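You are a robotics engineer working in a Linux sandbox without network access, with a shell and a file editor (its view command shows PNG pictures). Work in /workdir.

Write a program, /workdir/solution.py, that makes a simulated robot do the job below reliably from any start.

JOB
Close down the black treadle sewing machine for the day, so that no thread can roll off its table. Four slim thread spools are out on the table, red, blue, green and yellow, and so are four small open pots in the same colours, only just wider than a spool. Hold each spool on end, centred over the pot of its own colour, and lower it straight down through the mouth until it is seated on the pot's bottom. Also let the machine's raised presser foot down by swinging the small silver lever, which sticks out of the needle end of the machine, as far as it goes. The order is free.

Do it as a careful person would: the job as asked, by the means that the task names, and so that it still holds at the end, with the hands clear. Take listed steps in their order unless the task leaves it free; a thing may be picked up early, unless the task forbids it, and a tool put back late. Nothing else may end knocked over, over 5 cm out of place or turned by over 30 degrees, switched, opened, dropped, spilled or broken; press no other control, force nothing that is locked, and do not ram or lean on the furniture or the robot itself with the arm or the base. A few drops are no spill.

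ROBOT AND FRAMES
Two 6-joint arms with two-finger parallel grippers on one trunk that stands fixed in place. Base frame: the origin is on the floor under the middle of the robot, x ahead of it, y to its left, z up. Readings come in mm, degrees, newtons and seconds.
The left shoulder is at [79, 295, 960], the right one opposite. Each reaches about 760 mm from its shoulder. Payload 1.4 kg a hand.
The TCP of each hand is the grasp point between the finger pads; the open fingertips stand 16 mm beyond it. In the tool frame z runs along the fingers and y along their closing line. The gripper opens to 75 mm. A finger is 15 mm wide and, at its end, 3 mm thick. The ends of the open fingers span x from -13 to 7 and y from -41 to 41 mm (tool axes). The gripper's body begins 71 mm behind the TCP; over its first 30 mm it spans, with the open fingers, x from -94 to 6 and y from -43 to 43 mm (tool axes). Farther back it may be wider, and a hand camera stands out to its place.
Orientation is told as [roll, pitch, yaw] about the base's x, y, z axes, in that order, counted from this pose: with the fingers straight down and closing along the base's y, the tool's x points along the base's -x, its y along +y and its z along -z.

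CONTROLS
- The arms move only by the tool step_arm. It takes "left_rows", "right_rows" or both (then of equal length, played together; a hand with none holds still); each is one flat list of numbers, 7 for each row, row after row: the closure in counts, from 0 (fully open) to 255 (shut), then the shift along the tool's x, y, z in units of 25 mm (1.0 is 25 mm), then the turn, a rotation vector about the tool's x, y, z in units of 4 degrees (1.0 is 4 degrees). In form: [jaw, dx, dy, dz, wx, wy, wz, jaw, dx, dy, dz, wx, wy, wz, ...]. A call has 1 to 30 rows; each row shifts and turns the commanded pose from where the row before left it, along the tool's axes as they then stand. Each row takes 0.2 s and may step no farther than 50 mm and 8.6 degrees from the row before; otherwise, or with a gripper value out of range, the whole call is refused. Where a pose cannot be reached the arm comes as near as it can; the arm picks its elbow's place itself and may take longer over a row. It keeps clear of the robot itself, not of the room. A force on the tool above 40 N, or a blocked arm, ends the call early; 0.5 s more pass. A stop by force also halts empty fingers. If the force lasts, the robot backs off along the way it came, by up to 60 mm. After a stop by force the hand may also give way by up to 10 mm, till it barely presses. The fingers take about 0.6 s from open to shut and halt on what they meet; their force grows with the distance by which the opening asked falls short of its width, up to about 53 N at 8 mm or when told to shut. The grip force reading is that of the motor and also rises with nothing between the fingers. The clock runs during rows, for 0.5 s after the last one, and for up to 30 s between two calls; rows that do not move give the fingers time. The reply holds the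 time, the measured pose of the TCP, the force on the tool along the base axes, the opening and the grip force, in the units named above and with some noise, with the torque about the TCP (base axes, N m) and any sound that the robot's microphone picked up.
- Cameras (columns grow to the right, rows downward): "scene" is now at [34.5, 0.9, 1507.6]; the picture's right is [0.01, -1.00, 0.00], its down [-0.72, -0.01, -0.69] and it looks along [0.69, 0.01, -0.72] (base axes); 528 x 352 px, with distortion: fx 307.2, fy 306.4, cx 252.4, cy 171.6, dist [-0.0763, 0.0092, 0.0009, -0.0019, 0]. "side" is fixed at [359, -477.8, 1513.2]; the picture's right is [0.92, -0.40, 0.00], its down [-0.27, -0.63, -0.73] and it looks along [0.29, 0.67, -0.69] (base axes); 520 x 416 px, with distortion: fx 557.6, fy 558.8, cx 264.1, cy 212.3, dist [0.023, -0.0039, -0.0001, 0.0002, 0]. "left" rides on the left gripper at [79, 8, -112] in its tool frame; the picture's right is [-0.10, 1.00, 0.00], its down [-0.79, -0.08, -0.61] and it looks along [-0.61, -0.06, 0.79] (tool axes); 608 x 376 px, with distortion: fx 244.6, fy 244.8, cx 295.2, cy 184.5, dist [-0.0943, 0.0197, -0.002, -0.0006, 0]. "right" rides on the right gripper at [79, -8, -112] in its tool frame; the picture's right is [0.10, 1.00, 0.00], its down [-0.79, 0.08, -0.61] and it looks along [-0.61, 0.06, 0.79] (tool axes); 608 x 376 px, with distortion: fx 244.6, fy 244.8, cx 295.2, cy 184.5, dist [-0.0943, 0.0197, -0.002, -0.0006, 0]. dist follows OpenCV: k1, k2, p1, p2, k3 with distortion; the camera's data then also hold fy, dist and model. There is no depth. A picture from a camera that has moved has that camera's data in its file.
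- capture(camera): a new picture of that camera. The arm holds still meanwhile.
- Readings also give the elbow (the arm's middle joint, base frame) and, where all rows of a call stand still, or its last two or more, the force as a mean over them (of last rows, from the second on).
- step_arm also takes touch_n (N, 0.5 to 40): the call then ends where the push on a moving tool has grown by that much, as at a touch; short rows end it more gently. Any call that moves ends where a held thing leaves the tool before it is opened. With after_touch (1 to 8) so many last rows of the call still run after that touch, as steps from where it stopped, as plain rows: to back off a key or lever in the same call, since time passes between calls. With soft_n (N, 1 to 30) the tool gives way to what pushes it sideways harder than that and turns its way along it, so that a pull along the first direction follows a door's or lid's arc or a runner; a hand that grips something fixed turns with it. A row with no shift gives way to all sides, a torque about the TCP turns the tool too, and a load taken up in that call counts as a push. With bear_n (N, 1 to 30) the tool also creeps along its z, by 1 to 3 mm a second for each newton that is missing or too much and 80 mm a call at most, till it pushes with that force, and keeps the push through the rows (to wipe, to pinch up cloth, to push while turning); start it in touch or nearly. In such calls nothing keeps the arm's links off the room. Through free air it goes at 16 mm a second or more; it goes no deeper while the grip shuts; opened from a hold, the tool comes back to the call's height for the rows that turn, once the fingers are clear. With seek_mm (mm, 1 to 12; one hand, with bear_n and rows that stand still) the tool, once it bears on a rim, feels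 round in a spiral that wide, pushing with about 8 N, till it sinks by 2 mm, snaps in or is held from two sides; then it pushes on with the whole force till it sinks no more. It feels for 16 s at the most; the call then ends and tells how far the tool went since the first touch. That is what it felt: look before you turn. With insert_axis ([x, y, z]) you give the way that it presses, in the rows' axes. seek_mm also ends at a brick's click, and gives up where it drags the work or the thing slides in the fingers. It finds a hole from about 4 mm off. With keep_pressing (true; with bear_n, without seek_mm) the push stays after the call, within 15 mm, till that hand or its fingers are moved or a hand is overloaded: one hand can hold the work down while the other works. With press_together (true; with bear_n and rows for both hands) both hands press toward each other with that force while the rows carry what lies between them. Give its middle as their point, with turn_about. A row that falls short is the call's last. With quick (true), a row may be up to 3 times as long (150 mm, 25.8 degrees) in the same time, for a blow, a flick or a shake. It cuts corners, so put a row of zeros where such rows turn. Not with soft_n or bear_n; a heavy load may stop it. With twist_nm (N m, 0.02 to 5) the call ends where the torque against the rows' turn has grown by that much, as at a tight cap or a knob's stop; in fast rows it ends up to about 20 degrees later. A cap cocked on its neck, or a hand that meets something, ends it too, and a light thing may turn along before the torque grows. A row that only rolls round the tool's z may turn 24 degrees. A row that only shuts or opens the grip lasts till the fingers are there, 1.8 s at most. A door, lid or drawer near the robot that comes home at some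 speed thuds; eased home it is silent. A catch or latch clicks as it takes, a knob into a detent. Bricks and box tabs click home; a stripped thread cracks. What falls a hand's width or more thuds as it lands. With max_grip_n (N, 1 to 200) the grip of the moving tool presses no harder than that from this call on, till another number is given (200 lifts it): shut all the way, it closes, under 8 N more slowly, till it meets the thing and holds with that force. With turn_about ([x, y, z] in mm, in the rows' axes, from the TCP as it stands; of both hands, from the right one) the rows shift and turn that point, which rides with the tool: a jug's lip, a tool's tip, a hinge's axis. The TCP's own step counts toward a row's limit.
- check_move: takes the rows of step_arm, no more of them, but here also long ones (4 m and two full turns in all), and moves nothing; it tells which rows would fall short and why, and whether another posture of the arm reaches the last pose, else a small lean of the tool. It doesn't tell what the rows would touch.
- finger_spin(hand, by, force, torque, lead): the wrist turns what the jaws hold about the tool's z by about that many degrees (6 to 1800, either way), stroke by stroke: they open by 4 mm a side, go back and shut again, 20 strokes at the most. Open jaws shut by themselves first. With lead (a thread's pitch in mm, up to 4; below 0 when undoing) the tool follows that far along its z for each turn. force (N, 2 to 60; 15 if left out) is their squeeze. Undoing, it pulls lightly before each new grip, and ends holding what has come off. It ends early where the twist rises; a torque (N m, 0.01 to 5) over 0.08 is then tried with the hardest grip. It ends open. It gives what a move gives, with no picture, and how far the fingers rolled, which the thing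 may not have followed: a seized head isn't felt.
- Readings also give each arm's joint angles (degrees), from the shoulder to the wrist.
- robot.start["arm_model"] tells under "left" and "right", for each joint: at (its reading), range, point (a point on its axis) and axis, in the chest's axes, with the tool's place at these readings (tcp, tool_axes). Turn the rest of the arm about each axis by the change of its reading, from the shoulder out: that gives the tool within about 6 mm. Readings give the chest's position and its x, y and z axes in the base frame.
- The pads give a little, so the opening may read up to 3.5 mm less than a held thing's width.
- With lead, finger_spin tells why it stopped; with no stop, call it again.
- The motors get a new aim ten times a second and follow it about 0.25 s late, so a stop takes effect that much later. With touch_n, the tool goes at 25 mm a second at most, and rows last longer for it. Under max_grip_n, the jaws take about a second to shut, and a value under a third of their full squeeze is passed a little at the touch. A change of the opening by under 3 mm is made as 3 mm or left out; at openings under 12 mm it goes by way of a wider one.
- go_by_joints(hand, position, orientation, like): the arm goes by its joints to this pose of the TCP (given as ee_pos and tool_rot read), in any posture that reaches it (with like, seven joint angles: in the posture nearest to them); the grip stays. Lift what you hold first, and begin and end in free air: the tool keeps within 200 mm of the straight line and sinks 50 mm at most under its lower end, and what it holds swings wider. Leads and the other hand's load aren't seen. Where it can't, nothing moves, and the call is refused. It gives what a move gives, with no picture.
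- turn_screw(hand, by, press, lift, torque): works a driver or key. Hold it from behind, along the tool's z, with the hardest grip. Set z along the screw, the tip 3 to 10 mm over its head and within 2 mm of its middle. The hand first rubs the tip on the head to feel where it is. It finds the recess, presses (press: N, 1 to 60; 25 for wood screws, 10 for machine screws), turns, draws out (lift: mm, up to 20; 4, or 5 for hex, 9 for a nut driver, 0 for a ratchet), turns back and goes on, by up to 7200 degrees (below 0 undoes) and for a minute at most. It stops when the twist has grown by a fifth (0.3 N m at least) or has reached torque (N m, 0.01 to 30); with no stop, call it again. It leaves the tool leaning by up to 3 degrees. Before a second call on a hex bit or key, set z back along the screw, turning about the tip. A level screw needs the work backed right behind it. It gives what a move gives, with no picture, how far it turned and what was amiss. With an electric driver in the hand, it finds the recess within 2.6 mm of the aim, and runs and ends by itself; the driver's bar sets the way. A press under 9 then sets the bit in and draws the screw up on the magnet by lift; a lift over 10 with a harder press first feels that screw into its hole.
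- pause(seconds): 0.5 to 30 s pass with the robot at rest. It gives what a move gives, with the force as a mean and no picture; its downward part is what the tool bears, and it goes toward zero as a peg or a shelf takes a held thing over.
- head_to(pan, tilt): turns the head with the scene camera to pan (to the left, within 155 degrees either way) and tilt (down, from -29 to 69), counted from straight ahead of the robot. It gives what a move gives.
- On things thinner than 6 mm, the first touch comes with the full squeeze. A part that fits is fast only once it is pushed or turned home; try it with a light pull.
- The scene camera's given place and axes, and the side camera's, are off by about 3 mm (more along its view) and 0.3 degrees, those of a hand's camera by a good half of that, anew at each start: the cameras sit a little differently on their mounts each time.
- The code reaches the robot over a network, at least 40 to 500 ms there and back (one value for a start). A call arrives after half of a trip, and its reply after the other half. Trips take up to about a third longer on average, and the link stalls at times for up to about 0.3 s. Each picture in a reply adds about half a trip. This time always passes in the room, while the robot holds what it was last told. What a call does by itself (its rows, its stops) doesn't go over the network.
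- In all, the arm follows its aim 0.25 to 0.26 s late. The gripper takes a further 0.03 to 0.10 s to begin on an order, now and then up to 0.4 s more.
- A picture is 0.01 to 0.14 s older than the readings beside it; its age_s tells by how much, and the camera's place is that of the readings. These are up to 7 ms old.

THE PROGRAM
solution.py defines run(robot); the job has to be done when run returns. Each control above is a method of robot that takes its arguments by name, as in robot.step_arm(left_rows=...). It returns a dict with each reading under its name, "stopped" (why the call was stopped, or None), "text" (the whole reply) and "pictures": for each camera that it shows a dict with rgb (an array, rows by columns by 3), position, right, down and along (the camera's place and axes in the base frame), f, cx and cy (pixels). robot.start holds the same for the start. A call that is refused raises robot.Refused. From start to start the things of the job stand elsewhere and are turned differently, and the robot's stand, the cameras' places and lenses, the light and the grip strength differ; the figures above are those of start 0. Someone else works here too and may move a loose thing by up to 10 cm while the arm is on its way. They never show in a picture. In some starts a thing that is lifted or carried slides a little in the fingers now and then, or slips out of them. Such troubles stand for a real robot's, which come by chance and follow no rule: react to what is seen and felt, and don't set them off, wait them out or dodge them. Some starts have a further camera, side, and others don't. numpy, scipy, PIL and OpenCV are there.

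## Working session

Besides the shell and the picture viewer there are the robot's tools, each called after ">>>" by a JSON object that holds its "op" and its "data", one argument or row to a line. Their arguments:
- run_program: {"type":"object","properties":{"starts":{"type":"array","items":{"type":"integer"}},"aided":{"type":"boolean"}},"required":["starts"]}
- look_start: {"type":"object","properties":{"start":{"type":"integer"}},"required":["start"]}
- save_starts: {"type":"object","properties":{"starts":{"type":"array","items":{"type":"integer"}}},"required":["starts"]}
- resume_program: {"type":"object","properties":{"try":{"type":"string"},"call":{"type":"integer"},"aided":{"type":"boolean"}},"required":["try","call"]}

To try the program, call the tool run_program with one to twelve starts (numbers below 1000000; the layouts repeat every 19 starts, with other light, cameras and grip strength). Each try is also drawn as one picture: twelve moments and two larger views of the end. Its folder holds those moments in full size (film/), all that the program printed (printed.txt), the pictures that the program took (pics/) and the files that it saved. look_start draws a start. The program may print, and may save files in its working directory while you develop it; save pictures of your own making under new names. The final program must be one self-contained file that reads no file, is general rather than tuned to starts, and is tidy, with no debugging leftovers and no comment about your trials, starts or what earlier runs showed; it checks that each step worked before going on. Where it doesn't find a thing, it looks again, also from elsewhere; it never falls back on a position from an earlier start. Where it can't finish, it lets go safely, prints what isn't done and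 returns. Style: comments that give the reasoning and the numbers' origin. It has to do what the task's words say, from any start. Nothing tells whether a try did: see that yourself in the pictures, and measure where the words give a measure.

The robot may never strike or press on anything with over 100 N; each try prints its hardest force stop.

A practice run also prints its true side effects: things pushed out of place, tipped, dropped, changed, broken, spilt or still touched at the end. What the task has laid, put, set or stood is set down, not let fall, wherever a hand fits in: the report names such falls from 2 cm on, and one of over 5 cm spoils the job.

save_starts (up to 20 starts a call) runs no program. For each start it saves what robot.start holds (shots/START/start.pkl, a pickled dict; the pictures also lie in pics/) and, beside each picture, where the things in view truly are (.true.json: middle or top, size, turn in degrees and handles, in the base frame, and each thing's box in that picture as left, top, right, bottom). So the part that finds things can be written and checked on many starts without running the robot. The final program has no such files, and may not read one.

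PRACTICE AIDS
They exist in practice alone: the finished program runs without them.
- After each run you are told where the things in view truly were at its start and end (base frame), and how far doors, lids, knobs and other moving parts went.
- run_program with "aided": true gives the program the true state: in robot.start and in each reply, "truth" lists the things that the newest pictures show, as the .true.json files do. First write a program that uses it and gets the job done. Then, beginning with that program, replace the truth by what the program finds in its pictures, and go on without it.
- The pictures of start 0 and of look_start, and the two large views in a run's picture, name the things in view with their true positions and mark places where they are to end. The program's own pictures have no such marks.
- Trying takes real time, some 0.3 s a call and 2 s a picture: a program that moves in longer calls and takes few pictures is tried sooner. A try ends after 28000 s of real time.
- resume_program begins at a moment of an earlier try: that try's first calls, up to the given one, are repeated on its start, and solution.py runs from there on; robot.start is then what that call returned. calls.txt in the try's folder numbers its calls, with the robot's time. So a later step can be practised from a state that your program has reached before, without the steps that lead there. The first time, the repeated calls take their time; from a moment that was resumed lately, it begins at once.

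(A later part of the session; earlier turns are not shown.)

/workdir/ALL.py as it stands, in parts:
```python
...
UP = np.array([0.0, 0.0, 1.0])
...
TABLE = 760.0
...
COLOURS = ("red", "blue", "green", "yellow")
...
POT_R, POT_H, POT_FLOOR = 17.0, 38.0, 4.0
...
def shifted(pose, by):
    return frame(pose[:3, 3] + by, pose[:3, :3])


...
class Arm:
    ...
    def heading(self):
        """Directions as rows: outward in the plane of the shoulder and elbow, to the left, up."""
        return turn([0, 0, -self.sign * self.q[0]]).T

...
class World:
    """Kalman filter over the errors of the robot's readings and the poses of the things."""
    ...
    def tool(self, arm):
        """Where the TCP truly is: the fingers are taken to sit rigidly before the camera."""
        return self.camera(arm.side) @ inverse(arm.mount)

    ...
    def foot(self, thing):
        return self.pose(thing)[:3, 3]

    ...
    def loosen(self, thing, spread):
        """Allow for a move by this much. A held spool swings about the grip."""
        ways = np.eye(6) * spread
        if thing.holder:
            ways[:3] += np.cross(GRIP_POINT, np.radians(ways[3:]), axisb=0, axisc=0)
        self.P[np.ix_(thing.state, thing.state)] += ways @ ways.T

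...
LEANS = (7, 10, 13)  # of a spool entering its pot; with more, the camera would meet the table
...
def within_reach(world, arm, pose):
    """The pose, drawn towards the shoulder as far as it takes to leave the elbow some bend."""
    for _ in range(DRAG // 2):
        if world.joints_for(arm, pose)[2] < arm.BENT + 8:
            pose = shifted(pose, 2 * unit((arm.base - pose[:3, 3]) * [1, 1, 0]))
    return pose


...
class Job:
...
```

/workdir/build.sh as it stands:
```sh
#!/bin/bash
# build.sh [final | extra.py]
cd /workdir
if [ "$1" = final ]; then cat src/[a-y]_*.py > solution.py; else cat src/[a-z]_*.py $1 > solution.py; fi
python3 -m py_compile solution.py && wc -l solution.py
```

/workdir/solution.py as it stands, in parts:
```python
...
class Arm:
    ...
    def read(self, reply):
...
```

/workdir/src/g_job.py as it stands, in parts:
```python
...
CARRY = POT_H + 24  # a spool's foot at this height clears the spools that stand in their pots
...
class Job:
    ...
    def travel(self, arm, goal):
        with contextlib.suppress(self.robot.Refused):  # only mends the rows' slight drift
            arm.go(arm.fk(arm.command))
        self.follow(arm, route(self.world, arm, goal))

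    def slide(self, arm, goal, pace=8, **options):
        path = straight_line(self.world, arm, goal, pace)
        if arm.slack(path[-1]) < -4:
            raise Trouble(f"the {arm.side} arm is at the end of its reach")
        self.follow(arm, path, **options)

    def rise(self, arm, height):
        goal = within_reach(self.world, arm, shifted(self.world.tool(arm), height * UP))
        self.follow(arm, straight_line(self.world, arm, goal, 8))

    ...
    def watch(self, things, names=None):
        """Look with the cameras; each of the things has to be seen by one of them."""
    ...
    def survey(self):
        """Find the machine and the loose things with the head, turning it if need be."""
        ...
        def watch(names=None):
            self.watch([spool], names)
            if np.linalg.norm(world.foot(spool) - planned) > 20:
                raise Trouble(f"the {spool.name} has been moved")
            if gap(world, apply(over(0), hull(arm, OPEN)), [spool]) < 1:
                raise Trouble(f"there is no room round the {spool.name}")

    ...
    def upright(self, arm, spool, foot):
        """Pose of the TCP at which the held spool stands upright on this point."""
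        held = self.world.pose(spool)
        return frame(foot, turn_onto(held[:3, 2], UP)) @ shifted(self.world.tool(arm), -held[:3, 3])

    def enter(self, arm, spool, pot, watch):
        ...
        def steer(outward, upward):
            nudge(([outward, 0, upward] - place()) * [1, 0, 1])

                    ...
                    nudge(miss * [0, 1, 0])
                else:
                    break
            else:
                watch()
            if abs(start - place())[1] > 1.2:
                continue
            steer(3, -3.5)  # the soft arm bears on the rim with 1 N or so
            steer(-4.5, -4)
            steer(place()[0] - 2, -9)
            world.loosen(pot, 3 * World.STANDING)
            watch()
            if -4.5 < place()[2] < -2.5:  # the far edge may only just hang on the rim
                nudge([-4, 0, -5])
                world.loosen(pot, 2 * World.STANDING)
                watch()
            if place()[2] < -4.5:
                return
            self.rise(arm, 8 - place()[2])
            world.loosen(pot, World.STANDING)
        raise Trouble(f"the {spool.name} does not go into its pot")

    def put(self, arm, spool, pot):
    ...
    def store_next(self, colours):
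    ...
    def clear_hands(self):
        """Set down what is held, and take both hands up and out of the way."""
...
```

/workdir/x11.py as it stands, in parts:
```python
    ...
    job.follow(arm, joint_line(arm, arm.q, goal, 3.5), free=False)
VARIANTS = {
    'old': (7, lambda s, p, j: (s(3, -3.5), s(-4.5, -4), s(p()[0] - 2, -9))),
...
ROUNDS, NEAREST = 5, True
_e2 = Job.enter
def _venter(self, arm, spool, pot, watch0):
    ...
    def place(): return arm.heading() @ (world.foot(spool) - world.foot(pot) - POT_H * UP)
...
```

>>> {"op": "run_program", "data": {
  "starts": [638049,780228,273982,591111,347496,318442],
  "aided": true
}}

```text
start 638049: the program ran to its end; ended at 910 s after 557 calls; force stops 0; side effects: spare spool is still touched; picture: runs/035_start638049/film.png
truly, at the start (base frame, mm): thread spool middle [499.0, 105.0, 788.0], turned 46.0 degrees; bead pot middle [507.0, 50.0, 779.0], turned 121.0 degrees; thread spool middle [581.0, 2.0, 788.0], turned 135.0 degrees; bead pot middle [505.0, -15.0, 779.0], turned -58.0 degrees; thread spool middle [574.0, -121.0, 788.0], turned -44.0 degrees; bead pot middle [489.0, -83.0, 779.0], turned -10.0 degrees; thread spool middle [564.0, -199.0, 788.0], turned 49.0 degrees; bead pot middle [476.0, -211.0, 779.0], turned 18.0 degrees; treadle machine foot lever middle [723.0, -48.0, 847.0], turned to 50.0 degrees (shut 0.0, open 50.0); thread cop middle [509.0, -368.0, 921.0], turned -90.0 degrees; thread cop middle [510.0, -363.0, 876.0], turned -90.0 degrees; thread cop middle [554.0, -346.0, 921.0], turned -90.0 degrees; thread cop middle [511.0, -359.0, 831.0], turned -90.0 degrees; thread cop middle [558.0, -348.0, 876.0], turned -90.0 degrees; tall plastic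 jar middle [538.0, -370.0, 887.0], turned -90.0 degrees; thread cop middle [551.0, -396.0, 921.0], turned -90.0 degrees
truly, at the end (base frame, mm): thread spool middle [499.0, 105.0, 788.0], turned 46.0 degrees; bead pot middle [507.0, 50.0, 779.0], turned 121.0 degrees; thread spool middle [581.0, 2.0, 788.0], turned 135.0 degrees; bead pot middle [505.0, -15.0, 779.0], turned -58.0 degrees; thread spool middle [574.0, -121.0, 788.0], turned -44.0 degrees; bead pot middle [489.0, -83.0, 779.0], turned -10.0 degrees; thread spool middle [472.0, -211.0, 818.0], turned 57.0 degrees; bead pot middle [474.0, -210.0, 779.0], turned 28.0 degrees; treadle machine foot lever middle [723.0, -48.0, 847.0], turned to 50.0 degrees (shut 0.0, open 50.0); thread cop middle [511.0, -359.0, 831.0], turned -90.0 degrees; thread cop middle [510.0, -363.0, 876.0], turned -90.0 degrees; thread cop middle [513.0, -355.0, 786.0], turned -90.0 degrees; thread cop middle [558.0, -348.0, 876.0], turned -90.0 degrees; thread cop middle [561.0, -352.0, 831.0], turned -90.0 degrees; tall plastic jar middle [538.0, -370.0, 887.0], turned -90.0 degrees; thread cop middle [554.0, -346.0, 921.0], turned -90.0 degrees
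truly, parts that move: treadle machine foot lever turns from 0 (shut) to 50 (open) degrees: 50 at the start, 50 to 50 on the way, 50 at the end; treadle machine needle bar slides from 0 (shut) to 28 (open) mm: 0 at the start, 0 to 0 on the way, 0 at the end

start 780228: the program ran to its end; ended at 845 s after 517 calls; force stops 0; side effects: spare spool is still touched; picture: runs/035_start780228/film.png
truly, at the start (base frame, mm): thread spool middle [592.0, 94.0, 788.0], turned -15.0 degrees; bead pot middle [513.0, 110.0, 779.0], turned -142.0 degrees; thread spool middle [585.0, 18.0, 788.0], turned -13.0 degrees; bead pot middle [476.0, 15.0, 779.0], turned 2.0 degrees; thread spool middle [587.0, -124.0, 788.0], turned 40.0 degrees; bead pot middle [510.0, -87.0, 779.0], turned -99.0 degrees; thread spool middle [550.0, -223.0, 788.0], turned -145.0 degrees; bead pot middle [494.0, -205.0, 779.0], turned -67.0 degrees; treadle machine foot lever middle [723.0, -48.0, 847.0], turned to 50.0 degrees (shut 0.0, open 50.0); thread cop middle [509.0, -368.0, 921.0], turned -90.0 degrees; thread cop middle [510.0, -363.0, 876.0], turned -90.0 degrees; thread cop middle [554.0, -346.0, 921.0], turned -90.0 degrees; thread cop middle [511.0, -359.0, 831.0], turned -90.0 degrees; thread cop middle [558.0, -348.0, 876.0], turned -90.0 degrees; tall plastic jar middle [538.0, -370.0, 887.0], turned -90.0 degrees; thread cop middle [551.0, -396.0, 921.0], turned -90.0 degrees
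truly, at the end (base frame, mm): thread spool middle [592.0, 94.0, 788.0], turned -15.0 degrees; bead pot middle [513.0, 110.0, 779.0], turned -142.0 degrees; thread spool middle [585.0, 18.0, 788.0], turned -13.0 degrees; bead pot middle [476.0, 15.0, 779.0], turned 2.0 degrees; thread spool middle [587.0, -124.0, 788.0], turned 40.0 degrees; bead pot middle [510.0, -87.0, 779.0], turned -99.0 degrees; thread spool middle [491.0, -206.0, 819.0], turned -140.0 degrees; bead pot middle [493.0, -205.0, 779.0], turned -37.0 degrees; treadle machine foot lever middle [723.0, -48.0, 847.0], turned to 50.0 degrees (shut 0.0, open 50.0); thread cop middle [511.0, -359.0, 831.0], turned -90.0 degrees; thread cop middle [510.0, -363.0, 876.0], turned -90.0 degrees; thread cop middle [558.0, -348.0, 876.0], turned -90.0 degrees; thread cop middle [513.0, -355.0, 786.0], turned -90.0 degrees; thread cop middle [561.0, -352.0, 831.0], turned -90.0 degrees; thread cop middle [554.0, -346.0, 921.0], turned -90.0 degrees; tall plastic jar middle [538.0, -370.0, 887.0], turned -90.0 degrees
truly, parts that move: treadle machine foot lever turns from 0 (shut) to 50 (open) degrees: 50 at the start, 50 to 50 on the way, 50 at the end

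start 273982: the program ran to its end; ended at 800 s after 524 calls; force stops 0; side effects: spare spool is still touched; picture: runs/035_start273982/film.png
truly, at the start (base frame, mm): thread spool middle [490.0, 193.0, 788.0], turned -165.0 degrees; bead pot middle [463.0, 117.0, 779.0], turned -174.0 degrees; thread spool middle [559.0, 140.0, 788.0], turned 7.0 degrees; bead pot middle [495.0, 57.0, 779.0], turned -45.0 degrees; thread spool middle [639.0, 33.0, 788.0], turned 30.0 degrees; bead pot middle [579.0, 8.0, 779.0], turned 42.0 degrees; thread spool middle [665.0, -61.0, 788.0], turned 41.0 degrees; bead pot middle [721.0, -83.0, 779.0], turned 156.0 degrees; treadle machine foot lever middle [687.0, 194.0, 847.0], turned to 50.0 degrees (shut 0.0, open 50.0); red sash middle [254.0, 347.0, 727.0], its own corners [[176.0, 344.0, 605.0], [292.0, 226.0, 761.0], [386.0, 294.0, 762.0], [258.0, 421.0, 627.0]], 54% lying open; tied bundle middle [436.0, 461.0, 798.0], turned -45.0 degrees; treadle machine needle bar middle [718.0, 173.0, 881.0], slid to 0.0 (shut 0.0, open 28.0); rag ball middle [709.0, 328.0, 799.0], turned -45.0 degrees
truly, at the end (base frame, mm): thread spool middle [456.0, 122.0, 817.0], turned -172.0 degrees; bead pot middle [458.0, 121.0, 779.0], turned -164.0 degrees; thread spool middle [559.0, 140.0, 788.0], turned 7.0 degrees; bead pot middle [495.0, 57.0, 779.0], turned -45.0 degrees; thread spool middle [639.0, 33.0, 788.0], turned 30.0 degrees; bead pot middle [579.0, 8.0, 779.0], turned 42.0 degrees; thread spool middle [665.0, -61.0, 788.0], turned 41.0 degrees; bead pot middle [721.0, -83.0, 779.0], turned 156.0 degrees; treadle machine foot lever middle [687.0, 194.0, 847.0], turned to 50.0 degrees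 (shut 0.0, open 50.0); treadle machine needle bar middle [718.0, 173.0, 881.0], slid to 0.0 (shut 0.0, open 28.0); treadle machine presser foot middle [728.0, 184.0, 787.0], slid to 11.5 (shut 0.0, open 12.0); thread cop middle [759.0, -179.0, 876.0], turned -45.0 degrees; thread cop middle [761.0, -183.0, 921.0], turned -45.0 degrees; thread cop middle [757.0, -175.0, 831.0], turned -45.0 degrees; thread cop middle [778.0, -135.0, 921.0], turned -45.0 degrees; thread cop middle [782.0, -135.0, 876.0], turned -45.0 degrees
truly, parts that move: treadle machine foot lever turns from 0 (shut) to 50 (open) degrees: 50 at the start, 50 to 50 on the way, 50 at the end; treadle machine needle bar slides from 0 (shut) to 28 (open) mm: 0 at the start, 0 to 0 on the way, 0 at the end; treadle machine presser foot slides from 0 (shut) to 12 (open) mm: 11.5 at the start, 11.5 to 11.5 on the way, 11.5 at the end

start 591111: the program ran to its end; ended at 808 s after 495 calls; force stops 0; side effects: spare spool is still touched; picture: runs/035_start591111/film.png
truly, at the start (base frame, mm): thread spool middle [490.0, 193.0, 788.0], turned -165.0 degrees; bead pot middle [463.0, 117.0, 779.0], turned -174.0 degrees; thread spool middle [559.0, 140.0, 788.0], turned 7.0 degrees; bead pot middle [495.0, 57.0, 779.0], turned -45.0 degrees; thread spool middle [639.0, 33.0, 788.0], turned 30.0 degrees; bead pot middle [579.0, 8.0, 779.0], turned 42.0 degrees; thread spool middle [665.0, -61.0, 788.0], turned 41.0 degrees; bead pot middle [721.0, -82.0, 779.0], turned 156.0 degrees; treadle machine foot lever middle [686.0, 194.0, 847.0], turned to 50.0 degrees (shut 0.0, open 50.0); tied bundle middle [436.0, 461.0, 798.0], turned -45.0 degrees; red sash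 middle [254.0, 347.0, 727.0], its own corners [[176.0, 344.0, 605.0], [292.0, 226.0, 761.0], [386.0, 294.0, 762.0], [258.0, 421.0, 627.0]], 54% lying open; pattern box middle [618.0, 519.0, 812.0], turned -45.0 degrees
truly, at the end (base frame, mm): thread spool middle [459.0, 120.0, 818.0], turned -172.0 degrees; bead pot middle [461.0, 119.0, 779.0], turned -162.0 degrees; thread spool middle [559.0, 140.0, 788.0], turned 7.0 degrees; bead pot middle [495.0, 57.0, 779.0], turned -45.0 degrees; thread spool middle [639.0, 33.0, 788.0], turned 30.0 degrees; bead pot middle [579.0, 8.0, 779.0], turned 42.0 degrees; thread spool middle [665.0, -61.0, 788.0], turned 41.0 degrees; bead pot middle [721.0, -82.0, 779.0], turned 156.0 degrees; treadle machine foot lever middle [686.0, 194.0, 847.0], turned to 50.0 degrees (shut 0.0, open 50.0); treadle machine needle bar middle [718.0, 173.0, 881.0], slid to 0.0 (shut 0.0, open 28.0); treadle machine presser foot middle [728.0, 184.0, 787.0], slid to 11.5 (shut 0.0, open 12.0); thread cop middle [759.0, -179.0, 876.0], turned -45.0 degrees; thread cop middle [761.0, -182.0, 921.0], turned -45.0 degrees; thread cop middle [757.0, -175.0, 831.0], turned -45.0 degrees; thread cop middle [778.0, -135.0, 921.0], turned -45.0 degrees; thread cop middle [782.0, -135.0, 876.0], turned -45.0 degrees
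truly, parts that move: treadle machine foot lever turns from 0 (shut) to 50 (open) degrees: 50 at the start, 50 to 50 on the way, 50 at the end; treadle machine needle bar slides from 0 (shut) to 28 (open) mm: 0 at the start, 0 to 0 on the way, 0 at the end; treadle machine presser foot slides from 0 (shut) to 12 (open) mm: 11.5 at the start, 11.5 to 11.5 on the way, 11.5 at the end

start 347496: the program ran to its end; ended at 1821 s after 1075 calls; force stops 0; side effects: spare spool is still touched; picture: runs/035_start347496/film.png
truly, at the start (base frame, mm): thread spool middle [457.0, 185.0, 788.0], turned 90.0 degrees; bead pot middle [410.0, 133.0, 779.0], turned -87.0 degrees; thread spool middle [576.0, 125.0, 788.0], turned 33.0 degrees; bead pot middle [516.0, 94.0, 779.0], turned -47.0 degrees; thread spool middle [626.0, 43.0, 788.0], turned 11.0 degrees; bead pot middle [553.0, 36.0, 779.0], turned -94.0 degrees; thread spool middle [667.0, -33.0, 788.0], turned -87.0 degrees; bead pot middle [677.0, -107.0, 779.0], turned 148.0 degrees; treadle machine foot lever middle [686.0, 194.0, 847.0], turned to 50.0 degrees (shut 0.0, open 50.0); tied bundle middle [436.0, 461.0, 798.0], turned -45.0 degrees; red sash middle [254.0, 347.0, 727.0], its own corners [[176.0, 344.0, 605.0], [292.0, 226.0, 761.0], [386.0, 294.0, 762.0], [258.0, 421.0, 627.0]], 54% lying open; pattern box middle [618.0, 519.0, 812.0], turned -45.0 degrees
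truly, at the end (base frame, mm): thread spool middle [444.0, 125.0, 817.0], turned 83.0 degrees; bead pot middle [447.0, 124.0, 779.0], turned -70.0 degrees; thread spool middle [576.0, 125.0, 788.0], turned 33.0 degrees; bead pot middle [516.0, 94.0, 779.0], turned -47.0 degrees; thread spool middle [626.0, 43.0, 788.0], turned 11.0 degrees; bead pot middle [553.0, 36.0, 779.0], turned -94.0 degrees; thread spool middle [667.0, -33.0, 788.0], turned -87.0 degrees; bead pot middle [677.0, -107.0, 779.0], turned 148.0 degrees; treadle machine foot lever middle [686.0, 194.0, 847.0], turned to 50.0 degrees (shut 0.0, open 50.0); treadle machine needle bar middle [718.0, 173.0, 881.0], slid to 0.0 (shut 0.0, open 28.0); treadle machine presser foot middle [728.0, 184.0, 787.0], slid to 11.5 (shut 0.0, open 12.0); red sash middle [254.0, 347.0, 727.0], its own corners [[176.0, 344.0, 605.0], [292.0, 226.0, 761.0], [386.0, 294.0, 762.0], [258.0, 421.0, 627.0]], 54% lying open; rag ball middle [709.0, 328.0, 799.0], turned -45.0 degrees; tied bundle middle [436.0, 461.0, 798.0], turned -45.0 degrees; bobbin middle [767.0, 39.0, 771.0], turned -45.0 degrees; thread cop middle [757.0, -175.0, 831.0], turned -45.0 degrees
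truly, parts that move: treadle machine foot lever turns from 0 (shut) to 50 (open) degrees: 50 at the start, 50 to 50 on the way, 50 at the end; treadle machine needle bar slides from 0 (shut) to 28 (open) mm: 0 at the start, 0 to 0 on the way, 0 at the end; treadle machine presser foot slides from 0 (shut) to 12 (open) mm: 11.5 at the start, 11.5 to 11.5 on the way, 11.5 at the end
the red spool does not go into its pot

start 318442: the program ran to its end; ended at 854 s after 512 calls; force stops 0; side effects: spare spool is still touched; picture: runs/035_start318442/film.png
truly, at the start (base frame, mm): thread spool middle [490.0, 193.0, 788.0], turned -165.0 degrees; bead pot middle [463.0, 117.0, 779.0], turned -174.0 degrees; thread spool middle [559.0, 140.0, 788.0], turned 7.0 degrees; bead pot middle [495.0, 57.0, 779.0], turned -45.0 degrees; thread spool middle [639.0, 33.0, 788.0], turned 30.0 degrees; bead pot middle [579.0, 8.0, 779.0], turned 42.0 degrees; thread spool middle [665.0, -61.0, 788.0], turned 41.0 degrees; bead pot middle [721.0, -83.0, 779.0], turned 156.0 degrees; treadle machine foot lever middle [687.0, 194.0, 847.0], turned to 50.0 degrees (shut 0.0, open 50.0); tied bundle middle [436.0, 461.0, 798.0], turned -45.0 degrees; red sash middle [254.0, 347.0, 727.0], its own corners [[176.0, 344.0, 605.0], [292.0, 226.0, 761.0], [386.0, 294.0, 762.0], [258.0, 421.0, 627.0]], 54% lying open; pattern box middle [618.0, 519.0, 812.0], turned -45.0 degrees
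truly, at the end (base frame, mm): thread spool middle [458.0, 123.0, 817.0], turned -175.0 degrees; bead pot middle [459.0, 123.0, 779.0], turned -167.0 degrees; thread spool middle [559.0, 140.0, 788.0], turned 7.0 degrees; bead pot middle [495.0, 57.0, 779.0], turned -45.0 degrees; thread spool middle [639.0, 33.0, 788.0], turned 30.0 degrees; bead pot middle [579.0, 8.0, 779.0], turned 42.0 degrees; thread spool middle [665.0, -61.0, 788.0], turned 41.0 degrees; bead pot middle [721.0, -83.0, 779.0], turned 156.0 degrees; treadle machine foot lever middle [687.0, 194.0, 847.0], turned to 50.0 degrees (shut 0.0, open 50.0); treadle machine needle bar middle [718.0, 173.0, 881.0], slid to 0.0 (shut 0.0, open 28.0); treadle machine presser foot middle [728.0, 184.0, 787.0], slid to 11.5 (shut 0.0, open 12.0); thread cop middle [759.0, -179.0, 876.0], turned -45.0 degrees; thread cop middle [761.0, -183.0, 921.0], turned -45.0 degrees; thread cop middle [757.0, -175.0, 831.0], turned -45.0 degrees; thread cop middle [778.0, -135.0, 921.0], turned -45.0 degrees; thread cop middle [782.0, -135.0, 876.0], turned -45.0 degrees
truly, parts that move: treadle machine foot lever turns from 0 (shut) to 50 (open) degrees: 50 at the start, 50 to 50 on the way, 50 at the end; treadle machine needle bar slides from 0 (shut) to 28 (open) mm: 0 at the start, 0 to 0 on the way, 0 at the end; treadle machine presser foot slides from 0 (shut) to 12 (open) mm: 11.5 at the start, 11.5 to 11.5 on the way, 11.5 at the end
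```

```bash
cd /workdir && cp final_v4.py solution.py
cat > t62.py <<'E'
import sys,glob,json,numpy as np,collections
A=collections.defaultdict(list)
for run in [a for a in sys.argv[1:] if a[0]!='-']:
  for d in sorted(glob.glob(f'runs/{run}_*')):
    L=open(d+'/trace.txt').read().split('\n'); T=[json.loads(l[4:]) for l in L if l.startswith('TRY')]
    print(d[-11:], [l for l in L if l.startswith('Q ')][0][2:90], '|', ' '.join(n+':'+''.join('+' if t[1] else '-' for t in T if t[0]==n) for n in dict.fromkeys(t[0] for t in T)))
    for t in T: A[t[0]].append(t+[d])
for n,T in A.items():
    ok=[t for t in T if t[1]]; no=[t for t in T if not t[1]]
    print(n,len(ok),'/',len(T),'drag ok %.1f'%np.mean([t[2][-1][3] for t in ok]),'fail',np.round(np.mean([t[2][-1][3] for t in no]),1) if no else '')
if '-v' in sys.argv:
    for n,T in A.items():
        for t in [t for t in T if not t[1]][:5]: print(n,t[3][-6:],' > '.join('%.0f,%.1f,%.0f p%.0f'%tuple(v[:4]) for v in t[2]))
E
python3 t62.py 035 -v
```

```text
start273982 left red [24.2 25.  99.5 27.3 90.2  0.5] reach 443.0 least 7 | old:+++++ in3:--+++ diag:----- old10:+++++ elbow:----- wrist:--+--
start318442 left red [ 24.6  24.6 100.3  26.7  90.6  -2.4] reach 447.0 least 7 | old:+++-+ in3:++-+- diag:----- old10:+++++ elbow:----- wrist:-----
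start347496 left red [ 24.8  12.7 116.6  21.   88.1  -2.2] reach 388.0 least 7 | old:++-+-+--++ in3:++-+-++-+- diag:---------- old10:++++-++-++ elbow:---------- wrist:----------
start591111 left red [24.5 24.8 99.6 27.  90.4 -1.5] reach 444.0 least 7 | old:+++++ in3:+++-+ diag:----- old10:+-+++ elbow:----- wrist:-+---
start638049 right yellow [ 13.1  19.8 106.2  23.2  91.1  -4.8] reach 424.0 least 7 | old:++--- in3:++--- diag:----- old10:++-++ elbow:----- wrist:-----
start780228 right yellow [ 12.6  23.9 101.   25.6  90.   -2.3] reach 444.0 least 7 | old:+++++ in3:++++- diag:++++- old10:+++++ elbow:----- wrist:-----
old 27 / 35 drag ok -7.1 fail 2.5
in3 22 / 35 drag ok -7.8 fail 1.8
diag 4 / 35 drag ok -6.7 fail 0.2
old10 31 / 35 drag ok -7.5 fail 3.2
elbow 0 / 35 drag ok nan fail 3.7
wrist 2 / 35 drag ok -8.0 fail 1.5
old 318442 4,0.1,8 p0 > 4,0.5,0 p2 > -0,0.8,0 p-2 > 1,1.3,0 p1
old 347496 7,0.2,8 p0 > 6,0.1,0 p0 > 1,-0.1,-1 p-2 > 4,1.2,-1 p2
old 347496 6,0.2,7 p0 > 8,1.0,0 p0 > 0,0.9,0 p-1 > 5,3.0,-1 p2
old 347496 4,0.2,6 p0 > 6,1.0,0 p1 > 2,1.2,0 p-1 > 6,2.0,-1 p4
old 347496 4,0.5,7 p0 > 5,-0.1,0 p0 > 2,0.5,0 p-1 > 5,0.9,0 p2
in3 273982 4,0.1,8 p0 > 5,-0.5,0 p2 > -0,-1.7,1 p1 > -0,-1.7,1 p3
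in3 273982 3,0.8,8 p0 > 4,0.4,0 p1 > 0,1.0,0 p-1 > 0,1.0,0 p0
in3 318442 5,0.2,7 p0 > 5,1.5,0 p0 > -0,0.5,1 p-1 > 1,0.9,0 p0
in3 318442 5,0.7,5 p0 > 6,1.2,0 p1 > 2,1.9,0 p-1 > 4,2.4,0 p2
in3 347496 7,0.2,9 p0 > 7,0.7,0 p0 > 2,0.4,0 p-1 > 3,0.9,-1 p0
diag 273982 4,0.2,8 p0 > 4,1.6,0 p1 > 2,0.8,-1 p1
diag 273982 5,-0.5,8 p0 > 6,1.2,0 p1 > 3,1.0,0 p0
diag 273982 5,0.4,8 p0 > 4,0.4,0 p1 > 2,0.6,0 p0
diag 273982 5,-0.5,8 p0 > 4,-0.5,0 p0 > 3,-0.0,0 p-1
diag 273982 4,-0.0,8 p0 > 5,-1.5,0 p1 > 2,-1.0,0 p0
old10 347496 6,0.3,7 p0 > 6,0.8,0 p1 > 1,0.6,-1 p-1 > 4,1.9,-1 p3
old10 347496 2,0.9,7 p0 > 5,1.3,0 p1 > 1,0.5,-1 p-1 > 3,1.5,0 p3
old10 591111 3,1.3,5 p0 > 3,0.4,0 p2 > -0,1.1,0 p-0 > 2,1.1,-2 p1
old10 638049 3,1.4,7 p0 > 5,2.0,0 p1 > 1,1.8,0 p0 > 3,1.5,0 p5
elbow 273982 5,1.6,8 p0 > 5,0.7,0 p1 > 4,1.3,0 p2 > 6,2.1,0 p2
elbow 273982 5,0.6,7 p0 > 4,1.2,0 p1 > 4,1.3,0 p2 > 6,2.2,-2 p4
elbow 273982 2,-0.8,5 p0 > 4,-1.9,0 p1 > 4,-1.1,0 p0 > 4,-2.2,-1 p3
elbow 273982 5,0.8,8 p0 > 6,1.2,0 p1 > 5,0.9,0 p2 > 8,2.2,-1 p5
elbow 273982 4,1.1,8 p0 > 5,1.4,0 p2 > 5,2.4,-1 p3 > 6,2.9,0 p4
wrist 273982 4,1.2,7 p0 > 4,1.2,0 p1 > 1,0.4,0 p-0 > 4,0.4,0 p0
wrist 273982 4,0.4,9 p0 > 5,-0.1,0 p1 > 4,0.4,0 p0 > 6,-1.1,0 p1
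wrist 273982 5,-0.5,7 p0 > 5,-0.5,0 p1 > 4,-0.5,0 p0 > 5,-0.2,0 p1
wrist 273982 4,0.3,8 p0 > 6,1.1,0 p0 > 2,0.9,0 p0 > 5,2.2,0 p1
wrist 318442 5,-0.3,8 p0 > 7,-0.5,0 p1 > 4,-1.4,0 p0 > 7,-1.6,0 p1
numpy/_core/fromnumeric.py:3860: RuntimeWarning: Mean of empty slice.
  return _methods._mean(a, axis=axis, dtype=dtype,
numpy/_core/_methods.py:144: RuntimeWarning: invalid value encountered in scalar divide
  ret = ret.dtype.type(ret / rcount)
```

```bash
cd /workdir && cat > t63.py <<'E'
import sys,glob,json,numpy as np,collections
A=[]
for d in sorted(glob.glob('runs/035_*')):
    A+=[json.loads(l[4:]) for l in open(d+'/trace.txt') if l.startswith('TRY')]
for names in (('old','in3'),('old10',)):
    T=[t for t in A if t[0] in names]
    print(names)
    for lo,hi in ((-99,-6),(-6,-4),(-4,-3),(-3,-2),(-2,-1),(-1,0),(0,99)):
        S=[t for t in T if lo<=t[2][2][0]+t[2][2][3]<hi]
        if S: print('  foot after draw',lo,hi,sum(t[1] for t in S),'/',len(S),' z',np.round(np.mean([t[2][2][2] for t in S]),1), 'rode over', sum(t[2][2][0]<-2 for t in S))
E
python3 t63.py
```

```text
('old', 'in3')
  foot after draw -99 -6 6 / 6  z -3.2 rode over 0
  foot after draw -6 -4 29 / 29  z -2.9 rode over 0
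  foot after draw -4 -3 9 / 9  z -2.6 rode over 0
  foot after draw -3 -2 5 / 6  z -1.0 rode over 0
  foot after draw -2 -1 0 / 2  z 0.2 rode over 0
  foot after draw -1 0 0 / 5  z 0.0 rode over 0
  foot after draw 0 99 0 / 13  z 0.3 rode over 0
('old10',)
  foot after draw -99 -6 5 / 5  z -3.7 rode over 0
  foot after draw -6 -4 16 / 16  z -3.2 rode over 0
  foot after draw -4 -3 6 / 6  z -2.7 rode over 0
  foot after draw -3 -2 2 / 2  z -1.1 rode over 0
  foot after draw -2 -1 2 / 2  z -2.2 rode over 0
  foot after draw -1 0 0 / 3  z -0.3 rode over 0
  foot after draw 0 99 0 / 1  z 0.4 rode over 0
```

```bash
cd /workdir
python3 - <<'E'
s=open('x11.py').read()
a=s.index("VARIANTS = {"); b=s.index("_e2 = Job.enter")
new='''def _draw(first, again, aim=-5.5):
    def strokes(s, p, j):
        s(3, -3.5); s(-4.5, min(-4, p()[2] - 1) if first is None else p()[2] - first)
        for _ in range(3):
            if p()[0] < -3.5: break
            s(aim, p()[2] - again)
        s(p()[0] - 2, -9)
    return strokes
VARIANTS = {'again3': (7, _draw(None, 3)), 'again1': (7, _draw(None, 1)), 'light': (7, _draw(1.5, 1)), 'light10': (10, _draw(1.5, 1))}
ROUNDS, NEAREST = 8, True
'''
open('x12.py','w').write(s[:a]+new+s[b:])
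E
./build.sh x12.py
```

```text
1911 solution.py
```

>>> {"op": "run_program", "data": {
  "starts": [347496,638049,318442,22026],
  "aided": true
}}

```text
start 347496: the program ran to its end; ended at 1016 s after 567 calls; force stops 0; side effects: spare spool is still touched; picture: runs/036_start347496/film.png
truly, at the start (base frame, mm): thread spool middle [457.0, 185.0, 788.0], turned 90.0 degrees; bead pot middle [410.0, 133.0, 779.0], turned -87.0 degrees; thread spool middle [576.0, 125.0, 788.0], turned 33.0 degrees; bead pot middle [516.0, 94.0, 779.0], turned -47.0 degrees; thread spool middle [626.0, 43.0, 788.0], turned 11.0 degrees; bead pot middle [553.0, 36.0, 779.0], turned -94.0 degrees; thread spool middle [667.0, -33.0, 788.0], turned -87.0 degrees; bead pot middle [677.0, -107.0, 779.0], turned 148.0 degrees; treadle machine foot lever middle [686.0, 194.0, 847.0], turned to 50.0 degrees (shut 0.0, open 50.0); tied bundle middle [436.0, 461.0, 798.0], turned -45.0 degrees; red sash middle [254.0, 347.0, 727.0], its own corners [[176.0, 344.0, 605.0], [292.0, 226.0, 761.0], [386.0, 294.0, 762.0], [258.0, 421.0, 627.0]], 54% lying open; pattern box middle [618.0, 519.0, 812.0], turned -45.0 degrees
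truly, at the end (base frame, mm): thread spool middle [406.0, 136.0, 818.0], turned 80.0 degrees; bead pot middle [408.0, 135.0, 779.0], turned -74.0 degrees; thread spool middle [576.0, 125.0, 788.0], turned 33.0 degrees; bead pot middle [516.0, 94.0, 779.0], turned -47.0 degrees; thread spool middle [626.0, 43.0, 788.0], turned 11.0 degrees; bead pot middle [553.0, 36.0, 779.0], turned -94.0 degrees; thread spool middle [667.0, -33.0, 788.0], turned -87.0 degrees; bead pot middle [677.0, -107.0, 779.0], turned 148.0 degrees; treadle machine foot lever middle [686.0, 194.0, 847.0], turned to 50.0 degrees (shut 0.0, open 50.0); red sash middle [254.0, 347.0, 727.0], its own corners [[176.0, 344.0, 605.0], [292.0, 226.0, 761.0], [386.0, 294.0, 762.0], [258.0, 421.0, 627.0]], 54% lying open; treadle machine needle bar middle [718.0, 173.0, 881.0], slid to 0.0 (shut 0.0, open 28.0); tied bundle middle [436.0, 461.0, 798.0], turned -45.0 degrees; treadle machine presser foot middle [728.0, 184.0, 787.0], slid to 11.5 (shut 0.0, open 12.0); rag ball middle [709.0, 328.0, 799.0], turned -45.0 degrees; thread cop middle [757.0, -175.0, 831.0], turned -45.0 degrees; thread cop middle [759.0, -179.0, 876.0], turned -45.0 degrees
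truly, parts that move: treadle machine foot lever turns from 0 (shut) to 50 (open) degrees: 50 at the start, 50 to 50 on the way, 50 at the end; treadle machine needle bar slides from 0 (shut) to 28 (open) mm: 0 at the start, 0 to 0 on the way, 0 at the end; treadle machine presser foot slides from 0 (shut) to 12 (open) mm: 11.5 at the start, 11.5 to 11.5 on the way, 11.5 at the end

start 638049: the program ran to its end; ended at 1094 s after 644 calls; force stops 0; side effects: spare spool is still touched; picture: runs/036_start638049/film.png
truly, at the start (base frame, mm): thread spool middle [499.0, 105.0, 788.0], turned 46.0 degrees; bead pot middle [507.0, 50.0, 779.0], turned 121.0 degrees; thread spool middle [581.0, 2.0, 788.0], turned 135.0 degrees; bead pot middle [505.0, -15.0, 779.0], turned -58.0 degrees; thread spool middle [574.0, -121.0, 788.0], turned -44.0 degrees; bead pot middle [489.0, -83.0, 779.0], turned -10.0 degrees; thread spool middle [564.0, -199.0, 788.0], turned 49.0 degrees; bead pot middle [476.0, -211.0, 779.0], turned 18.0 degrees; treadle machine foot lever middle [723.0, -48.0, 847.0], turned to 50.0 degrees (shut 0.0, open 50.0); thread cop middle [509.0, -368.0, 921.0], turned -90.0 degrees; thread cop middle [510.0, -363.0, 876.0], turned -90.0 degrees; thread cop middle [554.0, -346.0, 921.0], turned -90.0 degrees; thread cop middle [511.0, -359.0, 831.0], turned -90.0 degrees; thread cop middle [558.0, -348.0, 876.0], turned -90.0 degrees; tall plastic jar middle [538.0, -370.0, 887.0], turned -90.0 degrees; thread cop middle [551.0, -396.0, 921.0], turned -90.0 degrees
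truly, at the end (base frame, mm): thread spool middle [499.0, 105.0, 788.0], turned 46.0 degrees; bead pot middle [507.0, 50.0, 779.0], turned 121.0 degrees; thread spool middle [581.0, 2.0, 788.0], turned 135.0 degrees; bead pot middle [505.0, -15.0, 779.0], turned -58.0 degrees; thread spool middle [574.0, -121.0, 788.0], turned -44.0 degrees; bead pot middle [489.0, -83.0, 779.0], turned -10.0 degrees; thread spool middle [471.0, -209.0, 819.0], turned 57.0 degrees; bead pot middle [474.0, -208.0, 779.0], turned 24.0 degrees; treadle machine foot lever middle [723.0, -48.0, 847.0], turned to 50.0 degrees (shut 0.0, open 50.0); thread cop middle [511.0, -359.0, 831.0], turned -90.0 degrees; thread cop middle [510.0, -363.0, 876.0], turned -90.0 degrees; thread cop middle [513.0, -355.0, 786.0], turned -90.0 degrees; thread cop middle [558.0, -348.0, 876.0], turned -90.0 degrees; thread cop middle [561.0, -352.0, 831.0], turned -90.0 degrees; tall plastic jar middle [538.0, -370.0, 887.0], turned -90.0 degrees; thread cop middle [554.0, -346.0, 921.0], turned -90.0 degrees
truly, parts that move: treadle machine foot lever turns from 0 (shut) to 50 (open) degrees: 50 at the start, 50 to 50 on the way, 50 at the end; treadle machine needle bar slides from 0 (shut) to 28 (open) mm: 0 at the start, 0 to 0 on the way, 0 at the end

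start 318442: the program ran to its end; ended at 995 s after 586 calls; force stops 0; side effects: spare spool is still touched; picture: runs/036_start318442/film.png
truly, at the start (base frame, mm): thread spool middle [490.0, 193.0, 788.0], turned -165.0 degrees; bead pot middle [463.0, 117.0, 779.0], turned -174.0 degrees; thread spool middle [559.0, 140.0, 788.0], turned 7.0 degrees; bead pot middle [495.0, 57.0, 779.0], turned -45.0 degrees; thread spool middle [639.0, 33.0, 788.0], turned 30.0 degrees; bead pot middle [579.0, 8.0, 779.0], turned 42.0 degrees; thread spool middle [665.0, -61.0, 788.0], turned 41.0 degrees; bead pot middle [721.0, -83.0, 779.0], turned 156.0 degrees; treadle machine foot lever middle [687.0, 194.0, 847.0], turned to 50.0 degrees (shut 0.0, open 50.0); tied bundle middle [436.0, 461.0, 798.0], turned -45.0 degrees; red sash middle [254.0, 347.0, 727.0], its own corners [[176.0, 344.0, 605.0], [292.0, 226.0, 761.0], [386.0, 294.0, 762.0], [258.0, 421.0, 627.0]], 54% lying open; pattern box middle [618.0, 519.0, 812.0], turned -45.0 degrees
truly, at the end (base frame, mm): thread spool middle [458.0, 119.0, 817.0], turned -167.0 degrees; bead pot middle [460.0, 118.0, 779.0], turned -158.0 degrees; thread spool middle [559.0, 140.0, 788.0], turned 7.0 degrees; bead pot middle [495.0, 57.0, 779.0], turned -45.0 degrees; thread spool middle [639.0, 33.0, 788.0], turned 30.0 degrees; bead pot middle [579.0, 8.0, 779.0], turned 42.0 degrees; thread spool middle [665.0, -61.0, 788.0], turned 41.0 degrees; bead pot middle [721.0, -83.0, 779.0], turned 156.0 degrees; treadle machine foot lever middle [687.0, 194.0, 847.0], turned to 50.0 degrees (shut 0.0, open 50.0); treadle machine needle bar middle [718.0, 173.0, 881.0], slid to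 0.0 (shut 0.0, open 28.0); treadle machine presser foot middle [728.0, 184.0, 787.0], slid to 11.5 (shut 0.0, open 12.0); thread cop middle [759.0, -179.0, 876.0], turned -45.0 degrees; thread cop middle [761.0, -183.0, 921.0], turned -45.0 degrees; thread cop middle [757.0, -175.0, 831.0], turned -45.0 degrees; thread cop middle [778.0, -135.0, 921.0], turned -45.0 degrees; thread cop middle [782.0, -135.0, 876.0], turned -45.0 degrees
truly, parts that move: treadle machine foot lever turns from 0 (shut) to 50 (open) degrees: 50 at the start, 50 to 50 on the way, 50 at the end; treadle machine needle bar slides from 0 (shut) to 28 (open) mm: 0 at the start, 0 to 0 on the way, 0 at the end; treadle machine presser foot slides from 0 (shut) to 12 (open) mm: 11.5 at the start, 11.5 to 11.5 on the way, 11.5 at the end

start 22026: the program ran to its end; ended at 1046 s after 577 calls; force stops 0; side effects: spare spool is still touched; picture: runs/036_start22026/film.png
truly, at the start (base frame, mm): thread spool middle [457.0, 185.0, 788.0], turned 90.0 degrees; bead pot middle [410.0, 133.0, 779.0], turned -87.0 degrees; thread spool middle [576.0, 125.0, 788.0], turned 33.0 degrees; bead pot middle [516.0, 94.0, 779.0], turned -47.0 degrees; thread spool middle [626.0, 43.0, 788.0], turned 11.0 degrees; bead pot middle [553.0, 36.0, 779.0], turned -94.0 degrees; thread spool middle [667.0, -33.0, 788.0], turned -87.0 degrees; bead pot middle [677.0, -107.0, 779.0], turned 148.0 degrees; treadle machine foot lever middle [686.0, 194.0, 847.0], turned to 50.0 degrees (shut 0.0, open 50.0); red sash middle [254.0, 347.0, 727.0], its own corners [[176.0, 344.0, 605.0], [292.0, 226.0, 761.0], [386.0, 294.0, 762.0], [258.0, 421.0, 627.0]], 54% lying open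; tied bundle middle [436.0, 461.0, 798.0], turned -45.0 degrees; treadle machine needle bar middle [718.0, 173.0, 881.0], slid to 0.0 (shut 0.0, open 28.0)
truly, at the end (base frame, mm): thread spool middle [404.0, 137.0, 818.0], turned 84.0 degrees; bead pot middle [406.0, 137.0, 779.0], turned -70.0 degrees; thread spool middle [576.0, 125.0, 788.0], turned 33.0 degrees; bead pot middle [516.0, 94.0, 779.0], turned -47.0 degrees; thread spool middle [626.0, 43.0, 788.0], turned 11.0 degrees; bead pot middle [553.0, 36.0, 779.0], turned -94.0 degrees; thread spool middle [667.0, -33.0, 788.0], turned -87.0 degrees; bead pot middle [677.0, -107.0, 779.0], turned 148.0 degrees; treadle machine foot lever middle [686.0, 194.0, 847.0], turned to 50.0 degrees (shut 0.0, open 50.0); red sash middle [254.0, 347.0, 727.0], its own corners [[176.0, 344.0, 605.0], [292.0, 226.0, 761.0], [386.0, 294.0, 762.0], [258.0, 421.0, 627.0]], 54% lying open; treadle machine needle bar middle [718.0, 173.0, 881.0], slid to 0.0 (shut 0.0, open 28.0); tied bundle middle [436.0, 461.0, 798.0], turned -45.0 degrees; treadle machine presser foot middle [728.0, 184.0, 787.0], slid to 11.5 (shut 0.0, open 12.0); rag ball middle [709.0, 328.0, 799.0], turned -45.0 degrees; thread cop middle [757.0, -175.0, 831.0], turned -45.0 degrees; thread cop middle [759.0, -179.0, 876.0], turned -45.0 degrees
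truly, parts that move: treadle machine foot lever turns from 0 (shut) to 50 (open) degrees: 50 at the start, 50 to 50 on the way, 50 at the end; treadle machine needle bar slides from 0 (shut) to 28 (open) mm: 0 at the start, 0 to 0 on the way, 0 at the end; treadle machine presser foot slides from 0 (shut) to 12 (open) mm: 11.5 at the start, 11.5 to 11.5 on the way, 11.5 at the end
```

```bash
cd /workdir && cp final_v4.py solution.py; python3 t62.py 036 -v 2>/dev/null
```

```text
_start22026 left red [ 24.5  12.5 116.7  21.2  87.7  -2.1] reach 386.0 least 7 | again3:+-+++-++ again1:++++++++ light:-++++-++ light10:++++++++
start318442 left red [ 24.4  24.7 100.6  26.   90.4   0. ] reach 447.0 least 7 | again3:++++++++ again1:++++++++ light:+++-++++ light10:++++++++
start347496 left red [ 24.4  12.5 117.3  20.3  87.5   0. ] reach 388.0 least 7 | again3:++++++++ again1:++++++++ light:++++++++ light10:++++++++
start638049 right yellow [ 13.1  20.3 106.   23.5  91.2  -4.5] reach 424.0 least 7 | again3:++++++++ again1:-+-+-+++ light:++++++++ light10:++++++++
again3 30 / 32 drag ok -7.7 fail 0.7
again1 29 / 32 drag ok -7.6 fail 3.8
light 29 / 32 drag ok -5.9 fail 3.1
light10 32 / 32 drag ok -6.7 fail 
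again3 t22026 6,-0.1,8 p0 > 6,0.4,0 p2 > -0,-0.3,-2 p-4 > 3,-0.0,-1 p-1
again3 t22026 4,-0.9,7 p0 > 7,-0.5,0 p1 > 5,-0.5,0 p-1 > 4,-1.0,0 p-2 > 3,-0.6,-1 p-2 > 2,-0.1,-1 p-2 > 7,0.2,-1 p2
again1 638049 1,1.2,5 p0 > 4,1.6,0 p2 > -0,0.6,1 p-1 > -3,1.3,1 p-1 > -4,0.5,1 p-1 > -4,1.5,1 p5
again1 638049 4,1.0,8 p0 > 4,0.8,0 p0 > -1,0.9,0 p0 > -1,0.9,0 p-2 > 2,0.3,0 p0
again1 638049 4,0.9,8 p0 > 3,2.0,0 p2 > 1,2.7,0 p-1 > -6,3.0,1 p-0 > -6,3.2,1 p6
light t22026 5,-0.4,9 p0 > 6,1.4,0 p2 > -8,0.4,1 p7 > -12,-0.5,0 p7 > -11,-0.1,0 p12
light t22026 6,-1.1,8 p0 > 6,-0.7,0 p0 > 0,-0.2,-2 p-3 > 4,0.3,-3 p1
light 318442 6,0.1,8 p0 > 4,-0.4,0 p1 > 0,0.3,-1 p-5 > 4,0.6,-3 p-4
```

```bash
cd /workdir && rm -rf src_bak8 && cp -r src src_bak8 && grep -n "LEANS" src/[a-y]_*.py && python3 - <<'E'
p='src/g_job.py'; s=open(p).read()
s=s.replace('''            steer(-4.5, -4)
            steer(place()[0] - 2, -9)
''','''            steer(-4.5, min(-4, place()[2] - 1))
            # The foot is surely at the near wall once it is well past its play of 1 mm. The rim's
            # friction may hold it back from there, and does so less if it bears more lightly.
            for _ in range(3):
                if place()[0] > -3.5:
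                    steer(-5.5, place()[2] - 1)
            steer(place()[0] - 2, -9)
''')
s=s.replace('''            self.rise(arm, 8 - place()[2])
            world.loosen(pot, World.STANDING)
''','''            self.rise(arm, 8 - place()[2])
            world.loosen(pot, World.STANDING)
            lean = max(lean, LEANS[1])  # the near edge dips deeper, and cannot ride over the rim
''')
s=s.replace("and cannot ride over the rim","so as not to ride over the rim")
open(p,'w').write(s)
E
diff src_bak8/g_job.py src/g_job.py; awk 'length>100' src/[a-y]_*.py | wc -l
cat > x13.py <<'E'

# ======== experiment: the real entry, many times, at the nearest and the farthest pot
import json
_e2, _rise = Job.enter, Job.rise
MISSES = [0]
def _crise(self, *a): MISSES[0] += 1; return _rise(self, *a)
Job.rise = _crise
def _renter(self, arm, spool, pot, watch0):
    world = self.world; home = world.foot(pot).copy(); watch = lambda: self.watch([spool, pot]); out = []
    for k in range(14):
        MISSES[0] = 0; before = world.foot(pot).copy()
        _e2(self, arm, spool, pot, watch)
        out.append('%d(%.0f)' % (MISSES[0] + 1, (arm.heading() @ (world.foot(pot) - before))[0]))
        back = (home - world.foot(pot)) * [1, 1, 0]; z = world.foot(spool)[2] - TABLE - POT_H
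        if np.linalg.norm(back) > 4:
            self.slide(arm, shifted(world.tool(arm), back + min(0, -10 - z) * UP), 4, free=False)
            pot.anchor = shifted(pot.anchor, back); world.loosen(pot, 2 * World.STANDING)
        self.rise(arm, 20 + TABLE + POT_H - world.foot(spool)[2]); world.loosen(pot, World.STANDING); watch()
        self.travel(arm, within_reach(world, arm, self.upright(arm, spool, world.foot(pot) + CARRY * UP)))
    print(arm.side, spool.colour, 'reach %.0f' % np.hypot(*(home - arm.base)[:2]), *out)
    _e2(self, arm, spool, pot, watch)
Job.enter = _renter
def EXPERIMENT(job):
    job.clear_hands(); job.survey(); w = job.world
    reach = lambda c: min(np.hypot(*(w.foot(w.pots[c]) - a.base)[:2]) for a in job.arms.values())
    for pick in (min, max): job.store_next([pick(COLOURS, key=reach)])
E
./build.sh x13.py
```

```text
src/f_plan.py:7:LEANS = (7, 10, 13)  # of a spool entering its pot; with more, the camera would meet the table
src/f_plan.py:95:    lean = max(LEANS, key=lambda lean: min(slack(lean), 4))
232c232,237
<             steer(-4.5, -4)
---
>             steer(-4.5, min(-4, place()[2] - 1))
>             # The foot is surely at the near wall once it is well past its play of 1 mm. The rim's
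>             # friction may hold it back from there, and does so less if it bears more lightly.
>             for _ in range(3):
>                 if place()[0] > -3.5:
>                     steer(-5.5, place()[2] - 1)
243a249
>             lean = max(lean, LEANS[1])  # the near edge dips deeper, so as not to ride over the rim
0
1872 solution.py
```

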